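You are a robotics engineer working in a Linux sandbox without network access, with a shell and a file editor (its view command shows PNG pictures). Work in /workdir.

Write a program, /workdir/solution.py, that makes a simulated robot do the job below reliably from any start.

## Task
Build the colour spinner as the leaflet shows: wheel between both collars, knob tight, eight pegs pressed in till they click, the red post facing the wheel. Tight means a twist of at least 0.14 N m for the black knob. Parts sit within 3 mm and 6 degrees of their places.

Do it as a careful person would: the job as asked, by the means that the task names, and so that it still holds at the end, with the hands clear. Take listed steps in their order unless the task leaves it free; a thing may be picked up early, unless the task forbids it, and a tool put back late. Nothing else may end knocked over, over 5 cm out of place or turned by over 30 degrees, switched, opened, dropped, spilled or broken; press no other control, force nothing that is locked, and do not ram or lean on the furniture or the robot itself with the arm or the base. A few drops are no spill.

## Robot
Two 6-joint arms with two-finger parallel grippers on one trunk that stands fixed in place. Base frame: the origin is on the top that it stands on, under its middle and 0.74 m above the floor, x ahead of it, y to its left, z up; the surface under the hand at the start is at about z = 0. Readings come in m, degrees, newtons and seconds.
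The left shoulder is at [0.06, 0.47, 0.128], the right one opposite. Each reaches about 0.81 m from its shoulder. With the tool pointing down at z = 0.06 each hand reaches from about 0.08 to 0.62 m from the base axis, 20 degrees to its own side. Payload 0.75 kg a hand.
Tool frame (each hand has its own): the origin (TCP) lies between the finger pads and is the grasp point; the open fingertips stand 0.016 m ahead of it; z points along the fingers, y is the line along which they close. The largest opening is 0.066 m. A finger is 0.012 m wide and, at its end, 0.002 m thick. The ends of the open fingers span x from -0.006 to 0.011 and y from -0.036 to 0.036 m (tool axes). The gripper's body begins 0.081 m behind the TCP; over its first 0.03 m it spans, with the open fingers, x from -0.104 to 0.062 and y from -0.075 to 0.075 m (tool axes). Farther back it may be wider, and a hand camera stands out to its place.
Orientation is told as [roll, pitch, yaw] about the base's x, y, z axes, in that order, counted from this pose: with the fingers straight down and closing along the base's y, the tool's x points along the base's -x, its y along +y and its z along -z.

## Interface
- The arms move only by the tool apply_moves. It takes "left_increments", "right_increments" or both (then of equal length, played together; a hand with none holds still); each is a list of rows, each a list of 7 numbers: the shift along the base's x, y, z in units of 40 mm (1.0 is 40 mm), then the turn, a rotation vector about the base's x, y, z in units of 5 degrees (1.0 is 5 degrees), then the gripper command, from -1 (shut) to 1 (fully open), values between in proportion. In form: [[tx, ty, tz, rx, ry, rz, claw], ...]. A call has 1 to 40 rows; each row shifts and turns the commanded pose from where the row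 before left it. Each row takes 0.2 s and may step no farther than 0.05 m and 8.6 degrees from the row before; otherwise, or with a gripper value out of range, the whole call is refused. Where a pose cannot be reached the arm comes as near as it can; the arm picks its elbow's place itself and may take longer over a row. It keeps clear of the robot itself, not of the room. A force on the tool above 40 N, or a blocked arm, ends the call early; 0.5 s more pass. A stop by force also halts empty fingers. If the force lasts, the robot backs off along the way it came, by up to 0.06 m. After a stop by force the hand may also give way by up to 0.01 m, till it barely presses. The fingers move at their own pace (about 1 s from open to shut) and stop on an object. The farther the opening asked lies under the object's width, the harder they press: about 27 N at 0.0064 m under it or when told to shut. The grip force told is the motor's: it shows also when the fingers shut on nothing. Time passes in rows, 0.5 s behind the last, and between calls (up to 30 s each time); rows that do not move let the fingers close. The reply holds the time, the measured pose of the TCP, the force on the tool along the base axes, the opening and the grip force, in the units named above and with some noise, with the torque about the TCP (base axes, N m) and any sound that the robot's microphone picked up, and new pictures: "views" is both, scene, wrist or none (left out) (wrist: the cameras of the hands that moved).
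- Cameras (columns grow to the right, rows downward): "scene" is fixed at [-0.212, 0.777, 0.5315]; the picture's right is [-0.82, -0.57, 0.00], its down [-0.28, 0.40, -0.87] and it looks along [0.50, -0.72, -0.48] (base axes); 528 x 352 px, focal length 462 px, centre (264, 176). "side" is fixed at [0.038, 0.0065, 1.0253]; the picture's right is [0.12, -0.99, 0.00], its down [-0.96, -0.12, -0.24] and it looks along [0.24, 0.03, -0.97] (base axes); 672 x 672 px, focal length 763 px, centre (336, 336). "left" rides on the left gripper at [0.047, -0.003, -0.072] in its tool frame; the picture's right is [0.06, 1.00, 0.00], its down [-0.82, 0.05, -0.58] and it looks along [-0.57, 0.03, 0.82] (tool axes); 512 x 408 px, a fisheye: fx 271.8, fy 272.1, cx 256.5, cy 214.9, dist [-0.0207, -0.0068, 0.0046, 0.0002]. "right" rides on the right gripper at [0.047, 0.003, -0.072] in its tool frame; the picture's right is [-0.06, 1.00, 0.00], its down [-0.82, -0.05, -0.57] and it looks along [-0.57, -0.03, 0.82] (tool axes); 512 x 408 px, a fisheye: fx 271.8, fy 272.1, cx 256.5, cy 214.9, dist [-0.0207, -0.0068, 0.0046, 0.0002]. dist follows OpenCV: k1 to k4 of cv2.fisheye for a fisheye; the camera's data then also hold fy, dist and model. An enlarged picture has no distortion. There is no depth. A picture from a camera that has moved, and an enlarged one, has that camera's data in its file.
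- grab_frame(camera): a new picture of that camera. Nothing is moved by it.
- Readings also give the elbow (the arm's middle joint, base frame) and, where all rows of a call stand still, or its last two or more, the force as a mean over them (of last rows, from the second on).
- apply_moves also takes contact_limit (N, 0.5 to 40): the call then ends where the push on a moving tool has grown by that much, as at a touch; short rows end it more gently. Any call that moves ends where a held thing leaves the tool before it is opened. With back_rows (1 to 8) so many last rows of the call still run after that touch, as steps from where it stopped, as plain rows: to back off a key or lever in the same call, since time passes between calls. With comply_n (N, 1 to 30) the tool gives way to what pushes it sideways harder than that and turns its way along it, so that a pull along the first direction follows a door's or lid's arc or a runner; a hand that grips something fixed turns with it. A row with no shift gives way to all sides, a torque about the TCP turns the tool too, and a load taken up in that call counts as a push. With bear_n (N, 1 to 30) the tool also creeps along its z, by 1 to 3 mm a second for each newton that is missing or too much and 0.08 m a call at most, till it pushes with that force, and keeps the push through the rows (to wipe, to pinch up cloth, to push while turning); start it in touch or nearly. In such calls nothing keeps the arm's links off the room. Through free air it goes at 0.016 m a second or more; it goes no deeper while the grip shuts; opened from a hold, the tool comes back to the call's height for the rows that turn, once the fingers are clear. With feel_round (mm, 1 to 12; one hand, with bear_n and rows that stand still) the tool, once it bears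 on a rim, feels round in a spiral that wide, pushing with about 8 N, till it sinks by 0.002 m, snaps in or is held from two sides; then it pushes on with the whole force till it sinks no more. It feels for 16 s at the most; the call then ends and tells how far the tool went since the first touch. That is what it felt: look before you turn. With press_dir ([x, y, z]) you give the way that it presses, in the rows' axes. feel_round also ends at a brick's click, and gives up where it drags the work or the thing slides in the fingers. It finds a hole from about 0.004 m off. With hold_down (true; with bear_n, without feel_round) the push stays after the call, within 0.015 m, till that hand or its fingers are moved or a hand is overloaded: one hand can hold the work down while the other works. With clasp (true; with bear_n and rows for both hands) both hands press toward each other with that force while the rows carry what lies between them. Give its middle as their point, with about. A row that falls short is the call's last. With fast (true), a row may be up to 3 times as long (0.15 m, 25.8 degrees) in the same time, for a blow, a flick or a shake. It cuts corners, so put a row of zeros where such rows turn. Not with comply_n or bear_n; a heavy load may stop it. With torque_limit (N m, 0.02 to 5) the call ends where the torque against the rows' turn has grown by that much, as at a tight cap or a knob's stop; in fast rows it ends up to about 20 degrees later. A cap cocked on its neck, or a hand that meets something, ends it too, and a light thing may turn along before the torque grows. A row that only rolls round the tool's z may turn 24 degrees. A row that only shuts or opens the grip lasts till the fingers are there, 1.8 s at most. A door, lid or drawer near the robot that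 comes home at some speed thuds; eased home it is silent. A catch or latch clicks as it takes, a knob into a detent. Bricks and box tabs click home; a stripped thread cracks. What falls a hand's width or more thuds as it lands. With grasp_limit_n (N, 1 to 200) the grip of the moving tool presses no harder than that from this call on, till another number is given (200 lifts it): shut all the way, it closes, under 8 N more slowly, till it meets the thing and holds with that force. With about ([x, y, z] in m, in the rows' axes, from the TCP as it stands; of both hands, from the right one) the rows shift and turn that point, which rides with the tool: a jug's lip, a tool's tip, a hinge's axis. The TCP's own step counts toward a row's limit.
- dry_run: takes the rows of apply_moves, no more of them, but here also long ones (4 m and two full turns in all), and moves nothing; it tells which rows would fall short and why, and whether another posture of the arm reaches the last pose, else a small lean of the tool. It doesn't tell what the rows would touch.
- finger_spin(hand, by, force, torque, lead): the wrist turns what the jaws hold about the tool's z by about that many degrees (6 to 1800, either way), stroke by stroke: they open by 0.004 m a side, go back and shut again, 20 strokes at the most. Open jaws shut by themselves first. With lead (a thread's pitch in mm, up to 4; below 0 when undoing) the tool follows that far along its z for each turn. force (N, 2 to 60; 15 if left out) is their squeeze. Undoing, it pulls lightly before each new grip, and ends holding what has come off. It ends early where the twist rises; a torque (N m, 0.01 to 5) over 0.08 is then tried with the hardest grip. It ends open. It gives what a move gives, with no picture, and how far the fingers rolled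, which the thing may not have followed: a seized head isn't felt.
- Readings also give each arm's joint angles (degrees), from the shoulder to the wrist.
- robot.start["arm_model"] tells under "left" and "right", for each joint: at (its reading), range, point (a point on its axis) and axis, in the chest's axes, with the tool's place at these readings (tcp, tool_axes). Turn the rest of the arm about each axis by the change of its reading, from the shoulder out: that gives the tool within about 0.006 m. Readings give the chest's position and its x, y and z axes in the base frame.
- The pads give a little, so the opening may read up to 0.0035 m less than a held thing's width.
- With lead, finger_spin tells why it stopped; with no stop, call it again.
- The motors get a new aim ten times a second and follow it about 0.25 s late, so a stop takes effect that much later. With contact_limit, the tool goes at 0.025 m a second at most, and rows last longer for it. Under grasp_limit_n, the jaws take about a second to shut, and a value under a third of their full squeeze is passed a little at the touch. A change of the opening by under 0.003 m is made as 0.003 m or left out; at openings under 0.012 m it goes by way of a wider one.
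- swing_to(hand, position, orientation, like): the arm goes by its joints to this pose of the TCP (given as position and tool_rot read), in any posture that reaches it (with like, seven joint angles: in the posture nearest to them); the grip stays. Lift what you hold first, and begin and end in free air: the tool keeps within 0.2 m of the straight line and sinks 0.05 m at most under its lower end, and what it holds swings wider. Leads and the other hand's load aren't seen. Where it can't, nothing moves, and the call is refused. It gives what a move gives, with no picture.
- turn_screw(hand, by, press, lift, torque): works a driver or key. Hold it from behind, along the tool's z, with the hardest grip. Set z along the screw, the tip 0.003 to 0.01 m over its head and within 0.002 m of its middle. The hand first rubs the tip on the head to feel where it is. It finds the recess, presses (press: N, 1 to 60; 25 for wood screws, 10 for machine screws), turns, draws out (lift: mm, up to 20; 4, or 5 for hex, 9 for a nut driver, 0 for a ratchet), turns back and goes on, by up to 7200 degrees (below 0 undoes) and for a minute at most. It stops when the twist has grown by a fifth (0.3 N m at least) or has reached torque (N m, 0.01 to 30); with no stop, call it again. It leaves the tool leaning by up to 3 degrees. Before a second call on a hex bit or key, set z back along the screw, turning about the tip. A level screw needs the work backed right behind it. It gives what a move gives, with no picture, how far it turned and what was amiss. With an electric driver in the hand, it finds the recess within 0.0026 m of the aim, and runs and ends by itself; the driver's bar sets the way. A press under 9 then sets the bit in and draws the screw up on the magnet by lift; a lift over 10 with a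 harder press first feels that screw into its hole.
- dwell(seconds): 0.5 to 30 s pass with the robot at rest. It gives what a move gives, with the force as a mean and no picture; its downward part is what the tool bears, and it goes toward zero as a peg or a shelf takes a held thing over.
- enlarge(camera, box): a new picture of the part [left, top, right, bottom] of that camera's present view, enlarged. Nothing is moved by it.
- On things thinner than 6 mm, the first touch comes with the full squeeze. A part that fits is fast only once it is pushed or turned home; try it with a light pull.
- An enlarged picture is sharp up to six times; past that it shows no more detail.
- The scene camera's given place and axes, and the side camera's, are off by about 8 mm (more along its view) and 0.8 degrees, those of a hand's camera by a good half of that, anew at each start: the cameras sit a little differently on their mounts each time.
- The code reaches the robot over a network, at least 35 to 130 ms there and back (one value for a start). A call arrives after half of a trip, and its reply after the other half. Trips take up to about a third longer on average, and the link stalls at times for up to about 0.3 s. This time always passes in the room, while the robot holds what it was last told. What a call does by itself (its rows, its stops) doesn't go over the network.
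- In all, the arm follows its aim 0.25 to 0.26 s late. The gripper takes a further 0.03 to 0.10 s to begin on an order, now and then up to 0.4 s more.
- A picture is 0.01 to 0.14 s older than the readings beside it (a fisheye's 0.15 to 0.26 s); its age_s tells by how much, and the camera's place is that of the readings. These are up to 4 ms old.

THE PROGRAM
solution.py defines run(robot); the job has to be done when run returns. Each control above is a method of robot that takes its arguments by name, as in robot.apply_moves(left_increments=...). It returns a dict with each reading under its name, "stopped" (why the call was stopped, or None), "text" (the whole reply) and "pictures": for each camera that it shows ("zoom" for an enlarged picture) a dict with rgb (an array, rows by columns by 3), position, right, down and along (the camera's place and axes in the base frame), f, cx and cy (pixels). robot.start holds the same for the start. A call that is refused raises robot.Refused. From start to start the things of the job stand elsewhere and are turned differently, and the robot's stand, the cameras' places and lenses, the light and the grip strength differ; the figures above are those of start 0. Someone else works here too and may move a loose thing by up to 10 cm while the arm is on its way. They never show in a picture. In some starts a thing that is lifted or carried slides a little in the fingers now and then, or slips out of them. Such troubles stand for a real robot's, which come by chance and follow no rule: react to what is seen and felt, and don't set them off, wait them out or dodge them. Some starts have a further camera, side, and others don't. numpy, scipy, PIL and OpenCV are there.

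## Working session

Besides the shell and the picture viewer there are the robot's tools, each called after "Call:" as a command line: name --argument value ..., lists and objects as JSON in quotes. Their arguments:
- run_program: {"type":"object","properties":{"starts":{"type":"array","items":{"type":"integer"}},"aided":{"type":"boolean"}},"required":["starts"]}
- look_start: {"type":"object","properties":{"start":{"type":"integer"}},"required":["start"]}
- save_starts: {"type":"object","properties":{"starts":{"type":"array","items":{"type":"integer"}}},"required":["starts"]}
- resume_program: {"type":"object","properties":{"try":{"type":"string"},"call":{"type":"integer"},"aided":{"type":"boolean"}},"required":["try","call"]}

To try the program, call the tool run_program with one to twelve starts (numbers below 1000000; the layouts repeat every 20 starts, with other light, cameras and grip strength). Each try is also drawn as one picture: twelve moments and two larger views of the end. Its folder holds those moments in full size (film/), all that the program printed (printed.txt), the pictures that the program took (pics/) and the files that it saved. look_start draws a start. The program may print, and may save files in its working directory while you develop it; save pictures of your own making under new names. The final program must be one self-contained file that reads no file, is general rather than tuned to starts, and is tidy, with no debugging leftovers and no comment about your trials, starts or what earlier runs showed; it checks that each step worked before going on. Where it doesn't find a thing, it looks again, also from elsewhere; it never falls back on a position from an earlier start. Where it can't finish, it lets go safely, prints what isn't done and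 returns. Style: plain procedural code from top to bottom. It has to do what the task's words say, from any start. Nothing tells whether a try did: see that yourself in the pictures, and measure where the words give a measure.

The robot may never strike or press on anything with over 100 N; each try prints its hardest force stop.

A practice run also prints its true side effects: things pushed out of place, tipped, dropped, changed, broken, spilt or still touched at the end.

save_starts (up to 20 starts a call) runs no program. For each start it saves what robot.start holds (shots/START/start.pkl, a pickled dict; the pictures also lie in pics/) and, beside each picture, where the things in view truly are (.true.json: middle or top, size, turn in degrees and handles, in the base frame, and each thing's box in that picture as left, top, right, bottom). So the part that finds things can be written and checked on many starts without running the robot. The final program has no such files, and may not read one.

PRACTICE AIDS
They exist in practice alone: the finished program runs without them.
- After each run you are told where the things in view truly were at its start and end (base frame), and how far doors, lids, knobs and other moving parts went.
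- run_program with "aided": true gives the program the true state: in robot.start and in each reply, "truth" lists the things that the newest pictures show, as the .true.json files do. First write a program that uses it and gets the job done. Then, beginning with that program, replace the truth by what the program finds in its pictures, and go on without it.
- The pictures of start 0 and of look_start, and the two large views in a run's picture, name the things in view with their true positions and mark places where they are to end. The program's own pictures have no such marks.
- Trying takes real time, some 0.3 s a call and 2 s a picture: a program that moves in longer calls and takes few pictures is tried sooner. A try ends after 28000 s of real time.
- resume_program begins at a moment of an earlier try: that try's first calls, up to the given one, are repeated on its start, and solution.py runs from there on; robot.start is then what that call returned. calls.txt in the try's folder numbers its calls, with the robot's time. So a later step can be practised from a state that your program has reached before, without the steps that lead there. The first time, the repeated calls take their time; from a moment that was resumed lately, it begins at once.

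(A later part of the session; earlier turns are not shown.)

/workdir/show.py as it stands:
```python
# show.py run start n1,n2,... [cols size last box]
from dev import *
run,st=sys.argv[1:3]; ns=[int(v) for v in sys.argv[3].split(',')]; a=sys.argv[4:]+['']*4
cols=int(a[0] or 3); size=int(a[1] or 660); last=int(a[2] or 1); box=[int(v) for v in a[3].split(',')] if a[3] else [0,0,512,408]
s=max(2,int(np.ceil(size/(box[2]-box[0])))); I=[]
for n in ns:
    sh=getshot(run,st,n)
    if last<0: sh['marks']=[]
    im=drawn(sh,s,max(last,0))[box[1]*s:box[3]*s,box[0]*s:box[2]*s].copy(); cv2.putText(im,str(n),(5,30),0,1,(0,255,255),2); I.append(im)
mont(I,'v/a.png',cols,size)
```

```bash
cd /workdir && sed -n 395,480p runs/023_start2/log.txt | cut -c1-250 | grep -v "^  move\|spot"; echo; sed -n 420,470p runs/023_start2/log.txt | grep "move" | cut -c1-330
```

```text
   refit peg [ 227.3 -201.6   14.2] 0.79
   pick miss [ 0.7  1.6 -0.9]
SHOT 58 right
   held peg 1.00 [ 0.7 -0.1 -0.7] [ 0.1 -0.4 -0. ] in tool [ 4.3 -0.1 21.7] world [ 227.7 -200.3   43.9] [-0.3 -0.2]
SHOT 59 right
   held peg 1.00 [-0.9  0.1  0.7] [-0.   1.3 -0. ] in tool [ 4.9 -0.  20.7] world [294.5  75.7 112.1] [0.2 1.6]
   align 0.0 29.7 [0.1]
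see wheel 0.97 171 [ 0.1 -0.4  0.1] [-0.  -0.  -0.1] at [327.1 138.8  36.3] -28.6 err [ 0.4 -0.1 -0.3 -1.4  1.9  2. ]
SHOT 60 right
   held peg 0.94 [-0.1  0.1  0.2] [ 0.  -0.6  0. ] in tool [ 5.   0.1 20.5] world [295.9  79.   66.1] [-0.5 -0.8]
   align 0.0 21.1 [0.2]
see wheel 0.98 112 [0.1 0.  0.1] [-0.1  0.  -0.1] at [327.2 138.7  36.3] -28.7 err [ 0.4 -0.1 -0.3 -1.4  1.9  2. ]
   hover miss [ 1.8 -1.5  1.4]
SHOT 61 right
   held peg 0.94 [-0.2  0.   0.1] [ 0.  -0.1 -0. ] in tool [ 5.1  0.1 20.3] world [294.9  77.4  64.9] [-0.2 -0.1]
   align 0.0 21.1 [0.2]
see wheel 0.98 109 [ 0.1  0.  -0. ] [-0.1  0.   0.1] at [327.3 138.7  36.3] -28.7 err [ 0.4 -0.1 -0.3 -1.4  1.9  2. ]
   hover miss [-0.  -1.   0.1]
SHOT 62 right
   held peg 0.94 [0.  0.1 0. ] [ 0.1 -0.2 -0. ] in tool [ 5.1  0.1 20.3] world [294.3  78.6  65.4] [-0.1 -0.4]
   align 0.0 21.1 [0.2]
see wheel 0.97 109 [0.1 0.1 0. ] [-0.1 -0.  -0.1] at [327.4 138.7  36.3] -28.8 err [ 0.4 -0.1 -0.3 -1.4  1.9  2. ]
   hover miss [0.6 0.  0.5]
  LAND 0.6 0.0 [-0.6 -0.3  5.9] [0.3 0.7 4.2]
  PRESS 4 [-0.6 -0.3  2.7] [-1.  -0.3  9.1] False
  PRESS 8 [-0.6 -0.3  2.2] [ 0.5  0.8 10.7] False
  PRESS 12 [-0.9 -0.9 -1.8] [ 2.1  5.9 12.7] True
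SNAP 0 0.0
SHOT 63 right
   held peg 0.45 [-0.4  0.   0.3] [ 0.   0.6 -0. ] in tool [ 5.1  0.1 20.3] world [295.3  76.8  46.7] [-0.8 -0.1]
TROUBLE the peg is not seen in the fingers
SHOT 64 right
   align -2.0 6.9 [3.7]
see wheel 0.95 180 [ 0.1 -4.1 -0.1] [0.1 0.  3.6] at [325.5 135.3  36.2] -27.1 err [ 0.4 -0.1 -0.3 -1.4  1.8  2. ]
sectors [2.6 5.  5.  5.  3.8 5.  5.  5. ]
SHOT 65 right
   held peg 0.90 [-0.1  0.   0.1] [0.1 0.8 0. ] in tool [ 5.2  0.1 20.2] world [348.   67.6 124.9] [ 0.3 -0.1]
   align 0.0 25.7 [0.1]
see wheel 0.92 164 [-0.2 -0.3  0.4] [0.1 0.1 0.1] at [325.2 135.2  36.5] -27.1 err [ 0.4 -0.1 -0.3 -1.4  1.8  2. ]
SHOT 66 right
   held peg 0.94 [ 0.   0.  -0.1] [ 0.  0. -0.] in tool [ 5.2  0.2 20.2] world [346.2  68.3  64. ] [0.2 0. ]
   align 0.0 18.9 [0.4]
see wheel 0.96 127 [-0.2 -0.2  0.1] [ 0.1 -0.1  0. ] at [325.  135.1  36.5] -27.1 err [ 0.4 -0.1 -0.3 -1.4  1.8  2. ]
   hover miss [-0.8 -0.3 -1. ]
  LAND 2.4 5.0 [-1.5  0.6  5.9] [-0.1  2.1  3.2]
  SWEPT [ 3.  -3.7  5.8] [0.4 0.6 2.7]
  PRESS 4 [ 4.4 -4.6  3.2] [0.2 3.8 8.7] False
  PRESS 8 [ 3.  -3.4  2.1] [-0.9 -0.1  9.8] False
  PRESS 12 [ 1.9 -2.2 -2.2] [-0.7  1.  12.6] True
SNAP 0 0.005
SHOT 67 right
   held peg 0.55 [ 0.5  0.  -0.1] [ 0.1 -0.3  0. ] in tool [ 4.8  0.2 20.5] world [350.   70.3  47.1] [-1.3 -1. ]
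   align 4.5 7.0 [0.2]
see wheel 0.68 77 [0.4 0.3 0.1] [ 0.1 -0.2 -0.4] at [325.5 135.3  36.6] -23.0 err [ 0.4 -0.1 -0.3 -1.4  1.8  2. ]
RESIDUAL [-1.2  0.8 -0.1]
CHECK 6 call 202
SHOT 68 right
   align -1.0 12.1 [0.]
see wheel 0.92 194 [ 0.1  0.2 -0. ] [-0.1  0.1  0.1] at [325.6 135.4  36.5] -23.9 err [ 0.4 -0.1 -0.3 -1.4  1.8  2. ]

  move r 509.5 [293.2  75.3  73.6] miss [ 0.3 -0.1  0.9] [-0.  -0.  -0.1  0.   0.1  0. ] dq [ 0.   0.4  1.9 -0.  -2.3  0. ] F [0.3 0.7 4.2] M [-8.  6.  2.] lead [-0.5  0.5  1.1  0.3 -0.4 -0.4] w 0.0116 22.7 
  move r 510.7 [293.2  75.2  70.3] miss [-0.  -0.1  2.7] [-0.  -0.3  0.1  0.   0.1 -0. ] dq [ 0.   0.3  0.6 -0.  -0.9  0. ] F [-1.  -0.3  9.1] M [-11.   8.   1.] lead [-0.6  1.2  1.2  0.2 -0.  -0.3] w 0.0116 23.0 
  move r 511.7 [293.3  75.3  69.8] miss [ 0.1 -0.1  2.2] [-0.1 -0.3  0.2  0.2 -0.2 -0.3] dq [ 0.   0.3 -0.1 -0.  -0.1  0. ] F [ 0.5  0.8 10.7] M [-3.  1. -4.] lead [-0.5  1.8  1.3 -0.   0.5 -0.1] w 0.0116 23.3 
  move r 512.6 [293.6  74.8  65.9] miss [ 0.4 -0.6 -1.8] [ 0.1  0.1  0.2 -0.5 -0.2  0.4] dq [ 0.1  0.3 -0.2 -0.2  0.2  0.3] F [ 2.1  5.9 12.7] M [ 8. -2.  6.] lead [-0.1  1.9  1.6  0.3  1.1 -0.1] w 0.0116 23.2 heard: snap
  move r 513.6 [294.1  74.8  67.1] miss [ 0.4 -0.   0.2] [ 0.  -0.   0.1 -0.2 -0.1  0.1] dq [ 0.  -0.1 -0.1  0.   0.1 -0. ] F [ 0.8  1.5 -1.6] M [8. 2. 6.] lead [-0.1 -1.1 -0.1  0.2  0.2  0.2] w 0.0116 23.3 
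  move r 514.8 [294.2  74.8  67.5] miss [0.1 0.  0.4] [ 0.  -0.  -0.1 -0.1  0.1 -0. ] dq [0. 0. 0. 0. 0. 0.] F [ 0.1  0.5 -1.5] M [5. 2. 7.] lead [-0.1 -1.  -0.   0.3  0.2  0.2] w 0.0116 23.0 
  move l 516.0 [361.1 382.  195.8] miss [-0.  0.  0.] [0. 0. 0. 0. 0. 0.] dq [0. 0. 0. 0. 0. 0.] F [ 0.4 -0.2 -0.1] M [3. 0. 4.] lead [ 0.  -0.4  0.3 -0.1  0.1  0.1] w 0.066 0.0 
  move r 518.6 [292.9  73.1 143.8] miss [-1.2 -1.4 -2.2] [ 0.  -0.3  0.8  0.  -0.4  0. ] dq [  0.   -2.6 -10.6   0.1  13.1  -0.3] F [ 0.5  0.1 -2.7] M [ 4. -4.  4.] lead [-0.1 -0.8 -0.9  0.3  0.5 -0.4] w 0.0116 22.9 heard: pop
  move r 520.4 [277.   46.5 183.6] miss [ 0.4 -4.2 -2.8] [-0.1 -0.5  1.3 -0.3 -0.3  0. ] dq [ 1.4 -6.5  2.7 -2.1  4.3  8.6] F [ 0.3  2.3 -0.3] M [ 3. -7.  2.] lead [ 0.1 -0.5 -0.3  0.3  0.4  0.2] w 0.0116 22.8 
  move r 522.5 [347.   65.4 145.6] miss [ 1.3 -2.   9.9] [-0.3 -1.1  0.3  0.3  0.  -0.2] dq [ -6.3  12.2 -11.8   3.1  -1.2  -8.8] F [-0.1  3.3  1.5] M [ 0. -1. -5.] lead [-0.3  0.   0.7  0.  -0.2 -0.1] w 0.0116 23.0 
  move r 525.5 [345.2  66.2  84.7] miss [-0.3 -1.  -0.9] [-0.1 -0.1  0.4  0.2 -0.1 -0.1] dq [  0.3   1.2   9.3  -0.4 -10.5   0.4] F [-0.1  2.1  0.9] M [-7.  1. -3.] lead [-0.5  0.5  0.7  0.1 -0.1 -0.2] w 0.0116 22.8 
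  move r 527.1 [344.   66.1  73.6] miss [-0.4  1.3  0.9] [ 0.  -0.  -0.   0.2 -0.2  0.1] dq [ 0.   0.1  2.1 -0.  -2.2  0. ] F [-0.1  2.1  3.2] M [-2.  1. -2.] lead [-0.5  0.6  0.7 -0.1  0.1 -0.3] w 0.0116 23.7 
  move r 529.3 [349.9  68.   73.5] miss [ 3.3 -0.9  2. ] [-0.2 -0.1 -0.2 -0.4  0.1 -0. ] dq [-0.   0.2  0.4 -0.2 -1.7 -0.1] F [0.4 0.6 2.7] M [-5.  2. -4.] lead [-0.3  0.6  0.9  0.2 -0.2 -0.2] w 0.0116 22.6 
  move r 530.5 [351.4  68.7  70.9] miss [1.5 0.7 3.2] [ 0.  -0.3  0.  -0.4 -0.4  0. ] dq [ 0.   0.3  0.6 -0.  -0.9  0. ] F [0.2 3.8 8.7] M [-2.  6. -1.] lead [-0.5  1.3  0.9  0.1  0.6 -0.3] w 0.0116 22.9 
  move r 531.5 [349.6  68.1  69.8] miss [-0.3  0.1  2.1] [ 0.1 -0.3  0.1 -0.5 -0.1  0.2] dq [-0.   0.3 -0.   0.4  0.4 -0. ] F [-0.9 -0.1  9.8] M [15. -7.  6.] lead [-0.6  1.9  1.1  0.5  0.9 -0.4] w 0.0116 22.7 
  move r 532.4 [348.   67.7  65.5] miss [-1.9 -0.3 -2.3] [ 0.2  0.1  0.1 -0.3  0.1  0.1] dq [-0.1  0.3 -0.1  0.5  0.1 -0.2] F [-0.7  1.  12.6] M [12. -8.  4.] lead [-0.7  2.   1.3  0.4  0.9 -0.4] w 0.0116 23.1 heard: snap
  move r 533.4 [348.1  67.5  67.4] miss [ 0.1 -0.2  0.9] [ 0.1 -0.1  0.1 -0.3 -0.1  0.4] dq [ 0.  -0.1 -0.1  0.   0.1 -0. ] F [-0.1  1.9 -1.1] M [5. 0. 5.] lead [-0.6 -0.8 -0.5  0.5  0.3 -0.6] w 0.0116 23.3 
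  move r 534.6 [348.2  67.5  67.9] miss [ 0.1 -0.   0.5] [ 0.  -0.  -0.1 -0.1  0.1  0.1] dq [0. 0. 0. 0. 0. 0.] F [ 1.1  4.1 -1.6] M [-5.  0.  3.] lead [-0.6 -0.8 -0.4  0.6  0.2 -0.7] w 0.0116 22.9 
```

```bash
cd /workdir && sed -n 420,530p runs/023_start14/log.txt | cut -c1-250 | grep -v "^  move\|spot"
```

```text
SHOT 63 right
   held peg 0.95 [-0.2  0.   0.1] [-0.1  0.2 -0. ] in tool [ 7.5 -0.1 17.2] world [259.  -16.8  65. ] [-0.1  0.3]
   align 0.0 26.8 [0.7]
see wheel 0.86 127 [0.1 0.6 0.1] [-0.1 -0.  -0.4] at [271.1  52.9  36. ] -10.7 err [ 0.8 -0.  -0.3 -1.5  0.7  1.2]
   hover miss [-1.8 -0.2  0.2]
SHOT 64 right
   held peg 0.92 [ 0.3 -0.  -0.2] [-0.1  0.2 -0. ] in tool [ 7.3 -0.1 17.6] world [258.  -13.7  65.6] [-0.2 -0.1]
   align 0.0 28.6 [0.2]
see wheel 0.86 129 [-0.  -0.  -0.1] [ 0.  0. -0.] at [271.1  52.9  36. ] -10.8 err [ 0.8 -0.  -0.3 -1.5  0.7  1.2]
   hover miss [ 1.4 -0.5  0.9]
SHOT 65 right
   held peg 0.97 [-0.2 -0.   0.1] [-0.   0.1 -0. ] in tool [ 7.4 -0.1 17.3] world [258.5 -15.8  63.9] [-0.1  0.2]
   align 0.0 28.4 [0.2]
see wheel 0.86 126 [-0.   0.  -0.1] [-0. -0. -0.] at [271.1  52.9  35.9] -10.8 err [ 0.8 -0.  -0.3 -1.5  0.7  1.2]
   hover miss [-0.7 -0.1 -0.8]
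  LAND 2.4 5.0 [-1.6  0.9  6.5] [-0.3  0.6  3.5]
  SWEPT [-3.  -1.3  6.5] [-2.  -8.3  4.3]
  PRESS 4 [-3.9 -2.2  3.4] [-0.1  1.4  9.5] False
  PRESS 8 [-3.6 -1.9 -0.8] [1.5 8.9 7.1] True
SNAP 1 0.005
SHOT 66 right
   held peg 0.41 [-0.6 -0.1  0. ] [0.1 1.5 0. ] in tool [ 7.4 -0.1 17.3] world [260.9 -17.8  47.6] [ 0.  -0.8]
TROUBLE the peg is not seen in the fingers
SHOT 67 right
   align 4.0 12.2 [8.1]
see wheel 1.00 228 [-0.7 -4.1 -0.3] [ 0. -0. -3.] at [269.8  49.2  35.8] -9.8 err [ 0.8 -0.  -0.3 -1.5  0.7  1.2]
sectors [3.1 6.  6.  6.  5.  6.  6.  6. ]
SHOT 68 right
   held peg 0.97 [-0.2 -0.  -0.3] [ 0.  -0.1 -0. ] in tool [ 7.8 -0.1 17.4] world [212.9   7.  113.2] [0.3 0.1]
   align 0.0 32.5 [0.5]
see wheel 0.95 172 [ 0.1 -0.7  0. ] [ 0.1  0.1 -0.1] at [269.9  48.5  35.8] -9.9 err [ 0.8 -0.  -0.3 -1.5  0.7  1.2]
SHOT 69 right
   held peg 0.97 [ 0.1 -0.  -0. ] [-0.  0. -0.] in tool [ 7.7 -0.1 17.5] world [212.4   9.1  64.6] [-0.1 -0.1]
   align 0.0 10.9 [0.1]
see wheel 0.94 87 [ 0.2  0.2 -0. ] [ 0.  -0.   0.1] at [270.1  48.7  35.8] -9.8 err [ 0.8 -0.  -0.3 -1.5  0.7  1.2]
   hover miss [0.8 0.8 0.4]
SHOT 70 right
   held peg 0.92 [ 0.2 -0.  -0.1] [-0.1  0.1 -0. ] in tool [ 7.6 -0.1 17.7] world [213.3   8.4  63.7] [ 0.2 -0.1]
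   align 0.0 10.8 [0.2]
see wheel 0.94 88 [ 0.4 -0.2 -0. ] [ 0.  -0.  -0.1] at [270.4  48.4  35.8] -10.0 err [ 0.8 -0.  -0.3 -1.5  0.7  1.2]
   hover miss [-0.1  0.4 -0.4]
  LAND 2.4 5.0 [-2.7 -0.6  6.7] [-0.5 -0.4  2.5]
  SWEPT [1.4 0.2 5.8] [1.2 0.9 2.9]
  PRESS 4 [1.4 0.1 2.7] [ 0.7 -0.3 11.9] False
  PRESS 8 [-1.6 -0.4 -1.2] [-0.3  1.3 11.5] True
SNAP 0 0.005
SHOT 71 right
   held peg 0.41 [-0.7  0.2  0.2] [-0.1  0.4  0. ] in tool [ 7.6 -0.1 17.7] world [215.4   7.   46.3] [-1.  -0.1]
TROUBLE the peg is not seen in the fingers
SHOT 72 right
   align 4.5 21.8 [0.5]
see wheel 1.00 204 [-0.9  0.7 -0.1] [ 0.  -0.  -0.1] at [269.6  49.1  35.7] -5.6 err [ 0.8 -0.  -0.3 -1.5  0.7  1.2]
sectors [2.7 7.  7.  7.  5.2 7.  7.  7. ]
SHOT 73 right
   held peg 0.79 [ 0.3  0.1 -0.5] [0.  0.4 0. ] in tool [ 7.7 -0.1 18.3] world [311.6  -5.5 113. ] [ 0.7 -0. ]
   align 0.5 23.0 [0.7]
see wheel 0.97 130 [0.  0.7 0.3] [ 0.1  0.1 -0.5] at [269.7  49.7  35.9] -5.6 err [ 0.8 -0.  -0.3 -1.5  0.7  1.1]
SHOT 74 right
   held peg 0.89 [-0.2 -0.1  0.2] [-0.1 -0.6 -0. ] in tool [ 7.7 -0.1 18. ] world [311.4  -4.2  63.4] [-0.5 -0.3]
   align 0.0 8.9 [0.1]
see wheel 0.92 68 [ 0.1 -0.3  0.5] [ 0.1 -0.  -0.1] at [269.8  49.3  36.1] -5.7 err [ 0.8 -0.  -0.3 -1.5  0.7  1.1]
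   hover miss [-1.9  1.2 -1.3]
SHOT 75 right
   held peg 0.89 [-0.1  0.   0.1] [-0.  -0.4  0. ] in tool [ 7.7 -0.1 17.9] world [313.7  -4.6  64.2] [-0.  -0.2]
   align 0.0 11.0 [0.2]
see wheel 0.94 72 [-0.1 -0.1  0.3] [ 0.  -0.   0.1] at [269.7  49.2  36.3] -5.7 err [ 0.8 -0.  -0.3 -1.5  0.7  1.1]
   hover miss [-0.1 -0.2 -0.6]
  LAND 0.6 0.0 [-0.3 -0.1  7.7] [ 0.4 -0.2  1.2]
  PRESS 4 [0.3 0.3 4. ] [ 0.1 -0.2  8.1] False
  PRESS 8 [-2.4 -0.3 -1.6] [-1.3  1.4  9.3] True
SNAP 0 0.0
SHOT 76 right
   held peg 0.30 [ 0.6 -0.2 -0.7] [-0.1 -0.1  0. ] in tool [ 7.7 -0.1 17.9] world [312.3  -5.3  47.8] [ 0.6 -0.8]
TROUBLE the peg is not seen in the fingers
```

```bash
cd /workdir && sed -n 1,34p runs/023_start6/log.txt | cut -c1-170 | grep -v "^  move"; python3 show.py 23 6 7,8,9,10 2 700 4; echo; sed -n 92,140p runs/023_start7/log.txt | cut -c1-200 | grep -v "^  move"
```

```text
CHECK 0 call 2
SHOT 1 right
fingers right [-2.2 -0.1 -3.1] 1.0
see board 0.88 235 [-1.4 -0.3 -3.7] [ 0.3 -2.7 -1. ] at [ 293.2 -136.2    0. ] -90.1 err [-0.8 -0.3 -0.1  1.9 -1.1 -1.2]
SHOT 2 right
see board 0.97 174 [-2.2  1.5  0.8] [ 0.1 -0.2  0. ] at [ 293.1 -131.3   -0.4] -89.3 err [-0.7 -0.3  0.1  2.3 -1.7 -2. ]
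SHOT 3 right
see board 0.96 171 [0.6 2.4 0.3] [ 0.5 -0.3 -0.1] at [ 292.2 -131.5   -0.4] -90.0 err [-0.6 -0.4  0.2  2.4 -1.5 -1.2]
SHOT 4 left
fingers left [-3.3 -1.4 -4.4] 0.9583333333333334
see wheel 0.99 284 [ 1.5 -0.8  0.5] [ 0.9 -1.   0.4] at [310.1 437.3   5.9] 5.8 err [ 0.3 -0.  -0.  -1.1  0.5  0.7]
SHOT 5 left
see wheel 1.00 220 [-3.4  0.3 -1.5] [ 1.1 -0.2 -0.5] at [306.4 431.6   5.8] 6.7 err [ 0.5 -0.1 -0.2 -2.1  0.6 -0.3]
SHOT 6 left
see wheel 1.00 188 [ 0.  -0.2  0.3] [ 0.  -0.1 -0.1] at [305.6 431.2   5.8] 6.6 err [ 0.5 -0.1 -0.1 -2.2  0.7 -0.2]
SHOT 7 left
not found base
SHOT 8 left
not found base
SHOT 9 left
not found base
SHOT 10 left
not found base
TROUBLE the base is not to be found

CHECK 2 call 29
SHOT 20 left
lost base 0.5352112676056338 76
see base 0.93 135 [2.4 4.  0.3] [-0.   0.1  2.4] at [262.5 127.4   0.8] -87.7 err [ 0.4 -0.2 -0.1 -2.8  1.1 -2.8]
SHOT 21 left
see wheel 1.00 215 [-0.5 -0.   0.3] [0.1 0.  0. ] at [307.  389.3   5.4] -14.5 err [ 0.4 -0.1 -0.1 -2.9  1.1 -2.8]
sectors [2.5 7.  7.  7.  5.1 7.  7.  7. ]
PICK wheel left lean 0 yaw -18 end -58 0.99
SHOT 22 left
see wheel 0.98 191 [ 0.1 -0.2  0.4] [ 0.1 -0.1 -0.1] at [307.2 388.8   5.7] -14.7 err [ 0.4 -0.1 -0.2 -2.9  1.1 -2.8]
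SHOT 23 left
see wheel 0.94 151 [ 0.1 -0.1  0.3] [ 0.  -0.1  0. ] at [307.4 388.5   5.9] -14.7 err [ 0.3 -0.1 -0.2 -2.9  1.2 -2.8]
   pick miss [0.7 1.3 0.1]
SHOT 24 left
   held wheel 0.87 [-0.   0.1  0.1] [ 0.2 -0.6  0.1] in tool [ 0.   0.1 30.3] world [307.9 389.9  36.3] [-0.6 -0. ]
SHOT 25 right
   held wheel 0.34 [1.1 1.4 0.7] [-1.4 -3.3  3.5] in tool [ 0.   0.1 30.3] world [259.  140.5 117. ] [0.2 0. ]
TROUBLE the wheel is not seen in the fingers
SHOT 26 left
lost base 0.0 0
not found base
SHOT 27 left
lost base 0.9615384615384616 25
not found base
SHOT 28 left
see base 0.98 51 [-1.   0.  -0.1] [ 0.  0. -0.] at [262.6 127.8   0.6] -87.7 err [ 0.4 -0.1 -0.2 -2.9  1.2 -2.8]
SHOT 29 right
   held wheel 0.33 [1.2 2.1 0.9] [-1.3 -2.8  3.5] in tool [ 0.   0.1 30.3] world [260.9 143.3 116.6] [ 0.2 -0.1]
TROUBLE the wheel is not seen in the fingers
```

View /workdir/v/a.png

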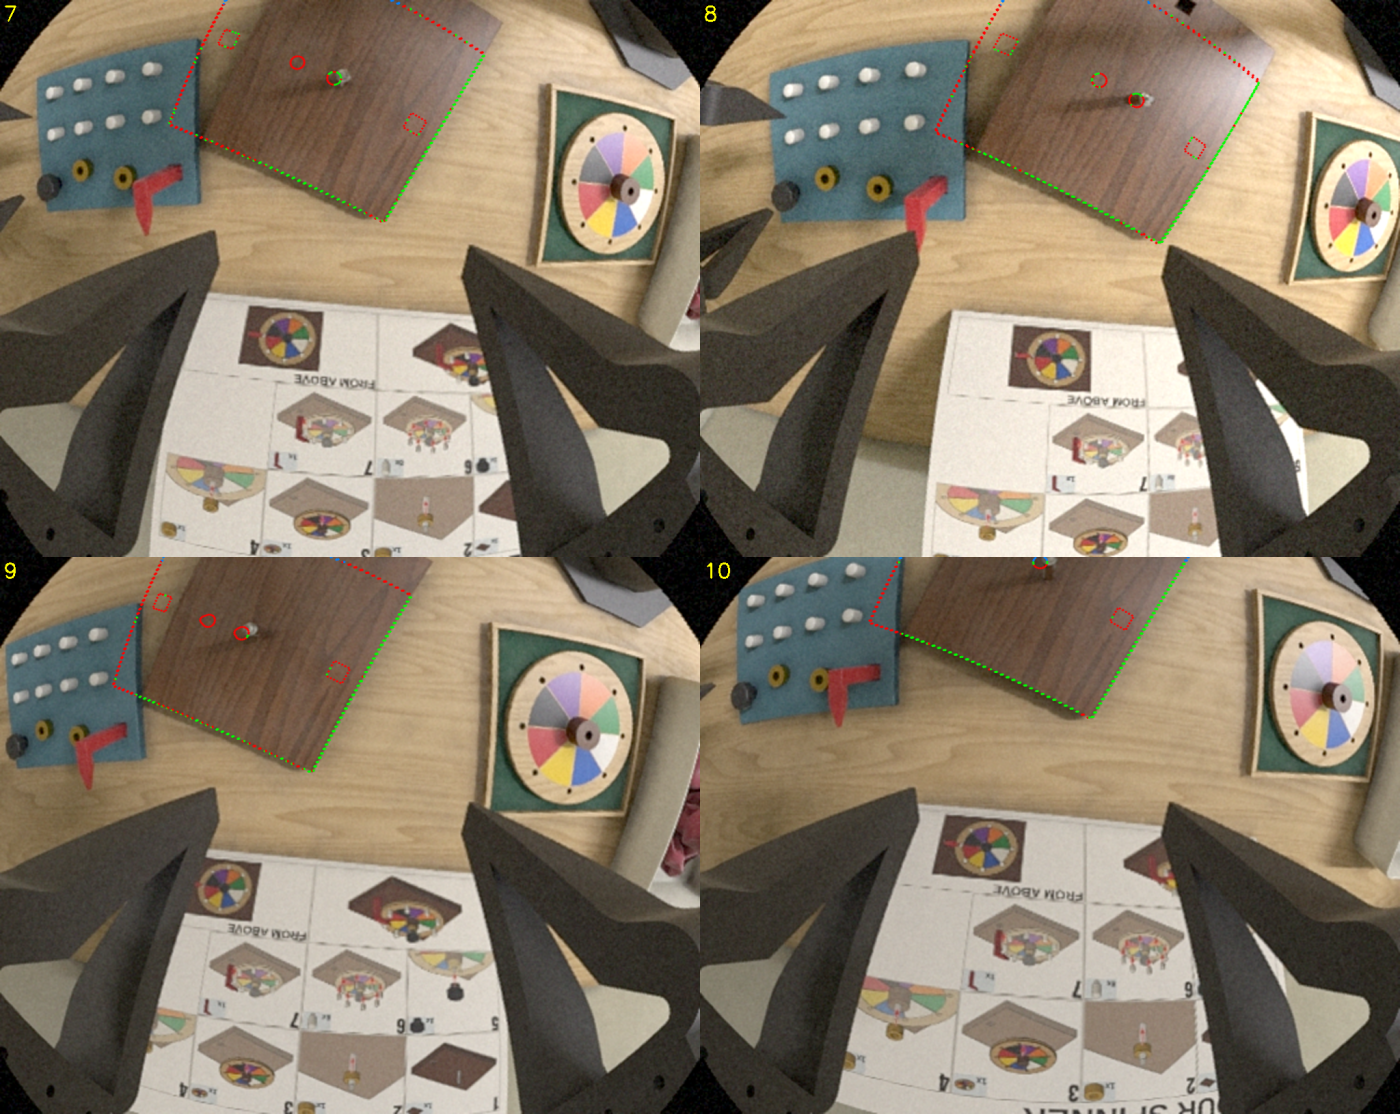

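```bash
cd /workdir && python3 show.py 23 7 20,24,25,29 2 700 2; sed -n 1,92p runs/023_start7/log.txt | cut -c1-200 | grep -v "^  move\|spot"
```

```text
CHECK 0 call 2
SHOT 1 right
fingers right [-5.5 -1.8  0.8] 1.0
see board 0.79 212 [-4.2 -1.4 -8.5] [ 3.  -3.7 -0.8] at [ 295.5 -136.1   -0.3] -90.7 err [-1.9 -0.6 -0.4  4.5  0.4 -0.9]
SHOT 2 right
lost board 0.4388888888888889 79
SHOT 3 right
lost board 0.3879781420765027 71
SHOT 4 left
fingers left [0.7 2.5 1.8] 0.96875
see wheel 0.99 286 [ 0.5  2.5 -1. ] [ 1.3 -0.3  0.9] at [318.  399.2   5.9] -17.7 err [ 0.2 -0.1 -0.1 -1.2  0.5  0.6]
SHOT 5 left
see wheel 1.00 214 [-3.3  1.1 -0.7] [ 2.1 -0.3 -0.7] at [309.6 391.6   5.7] -14.9 err [ 0.5 -0.1 -0.2 -2.7  1.  -2.4]
SHOT 6 left
see wheel 1.00 182 [-1.2 -1.1  0.3] [ 0.2  0.1 -0.1] at [307.5 390.5   5.9] -14.5 err [ 0.6 -0.3 -0.1 -2.8  1.2 -2.7]
SHOT 7 left
see base 0.92 163 [ 1.9 -0.2  1.4] [0.1 0.1 2.2] at [266.  129.5   0.5] -87.7 err [ 0.6 -0.1 -0.2 -2.9  1.2 -2.8]
SHOT 8 left
see base 0.91 137 [ 0.7 -0.2  0. ] [ 0.1 -0.1  0.1] at [264.6 129.1   0.5] -87.8 err [ 0.5 -0.2 -0.1 -2.8  1.2 -2.8]
SHOT 9 left
see base 0.92 133 [ 0.2 -0.1 -0.1] [-0.  0.  0.] at [264.6 128.8   0.5] -87.7 err [ 0.5 -0.2 -0.1 -2.9  1.1 -2.8]
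CHECK 1 call 11
SHOT 10 right
lost base 0.44385026737967914 83
see base 0.87 164 [3.1 0.1 7.3] [ 0.7  1.  -0.8] at [281.6 132.3   1.5] -90.4 err [-2.1 -0.3 -0.4  4.7  1.2 -1.3]
   seated collar [0.1 0.  0.1] 0.26 0.00
SHOT 11 right
see board 0.84 146 [-7.9 -1.6  1.9] [ 0.7 -0.6  0.5] at [ 287.  -132.1   -0.9] -87.3 err [-2.7 -0.2 -0.2  5.7  0.9 -4.5]
PICK collar right lean 30 yaw 94 end 70 0.85
SHOT 12 right
see board 0.80 80 [-1.4 -3.3  1. ] [-0.3 -0.2  0.8] at [ 285.5 -131.4   -0.7] -86.6 err [-2.8 -0.2 -0.2  6.   0.8 -4.9]
   refit collar [ 336.9 -151.9   13.9] 0.80
SHOT 13 right
see board 0.92 69 [-0.4 -0.4  0.2] [ 0.1 -0.1  0.1] at [ 285.1 -131.    -0.6] -86.5 err [-2.8 -0.1 -0.2  6.   0.8 -4.9]
   refit collar [ 336.7 -151.8   14. ] 0.72
   pick miss [0.9 0.  0.8]
SHOT 14 right
   held collar 0.87 [ 0.2 -0.1 -0.2] [-0.2 -0.6  0. ] in tool [ 5.6 -0.1 19.8] world [ 336.9 -151.7   44.5] [ 0.  -0.7]
SHOT 15 right
   held collar 0.84 [ 0.2 -0.1 -0.5] [-0.1  0.8 -0. ] in tool [ 5.6 -0.1 20.3] world [277.2 150.  129.5] [0.1 0.1]
see base 0.91 106 [-0.4 -1.1  1. ] [-0.1 -0.   0.1] at [279.8 135.    0.6] -87.6 err [-2.8  0.1 -0.5  6.   0.8 -5.1]
SHOT 16 right
   held collar 0.91 [-0.3 -0.1  0.1] [-0.1  0.1 -0. ] in tool [ 5.8 -0.2 20. ] world [277.4 149.8  96.6] [0.2 0.1]
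see base 0.88 77 [ 0.6 -0.7  0.6] [-0.  -0.   0.1] at [279.  134.8   0.7] -87.5 err [-2.8  0.2 -0.5  6.   0.8 -5.1]
   hover miss [ 0.   1.2 -2.3]
SHOT 17 right
   held collar 0.89 [-0.1 -0.   0.1] [-0.  -0.1 -0. ] in tool [ 5.9 -0.2 19.9] world [277.4 150.4  98. ] [ 0.2 -0. ]
see base 0.86 79 [ 0.5 -0.1  0. ] [-0.  0. -0.] at [279.  134.4   0.7] -87.5 err [-2.8  0.2 -0.6  6.   0.8 -5.1]
   hover miss [ 0.7  1.2 -0.6]
SHOT 18 right
   held collar 0.85 [-0. -0. -0.] [-0.1 -0.  -0. ] in tool [ 5.9 -0.2 19.9] world [278.2 148.1  94.1] [0.  0.4]
see base 0.92 76 [-0.3 -0.1  0.2] [ 0.  0. -0.] at [278.8 134.8   0.7] -87.5 err [-2.8  0.2 -0.6  6.   0.8 -5.1]
   hover miss [-1.4 -0.5 -4.6]
  BEAR 89.1 [273.7 145.   45. ] part [275.8 149.7  24.9] [4.1 5.2 6.8] the right tool went since the first touch: [-0.0022, -0.0007, -0.0007]
SHOT 19 right
see base 0.94 179 [ 0.8  0.1 -0.2] [ 0.   0.  -0.1] at [278.9 134.2   0.6] -87.6 err [-2.8  0.2 -0.6  6.   0.8 -5.1]
   seated collar [-0.6  0.2  0.3] 0.84 0.38
CHECK 2 call 29
```

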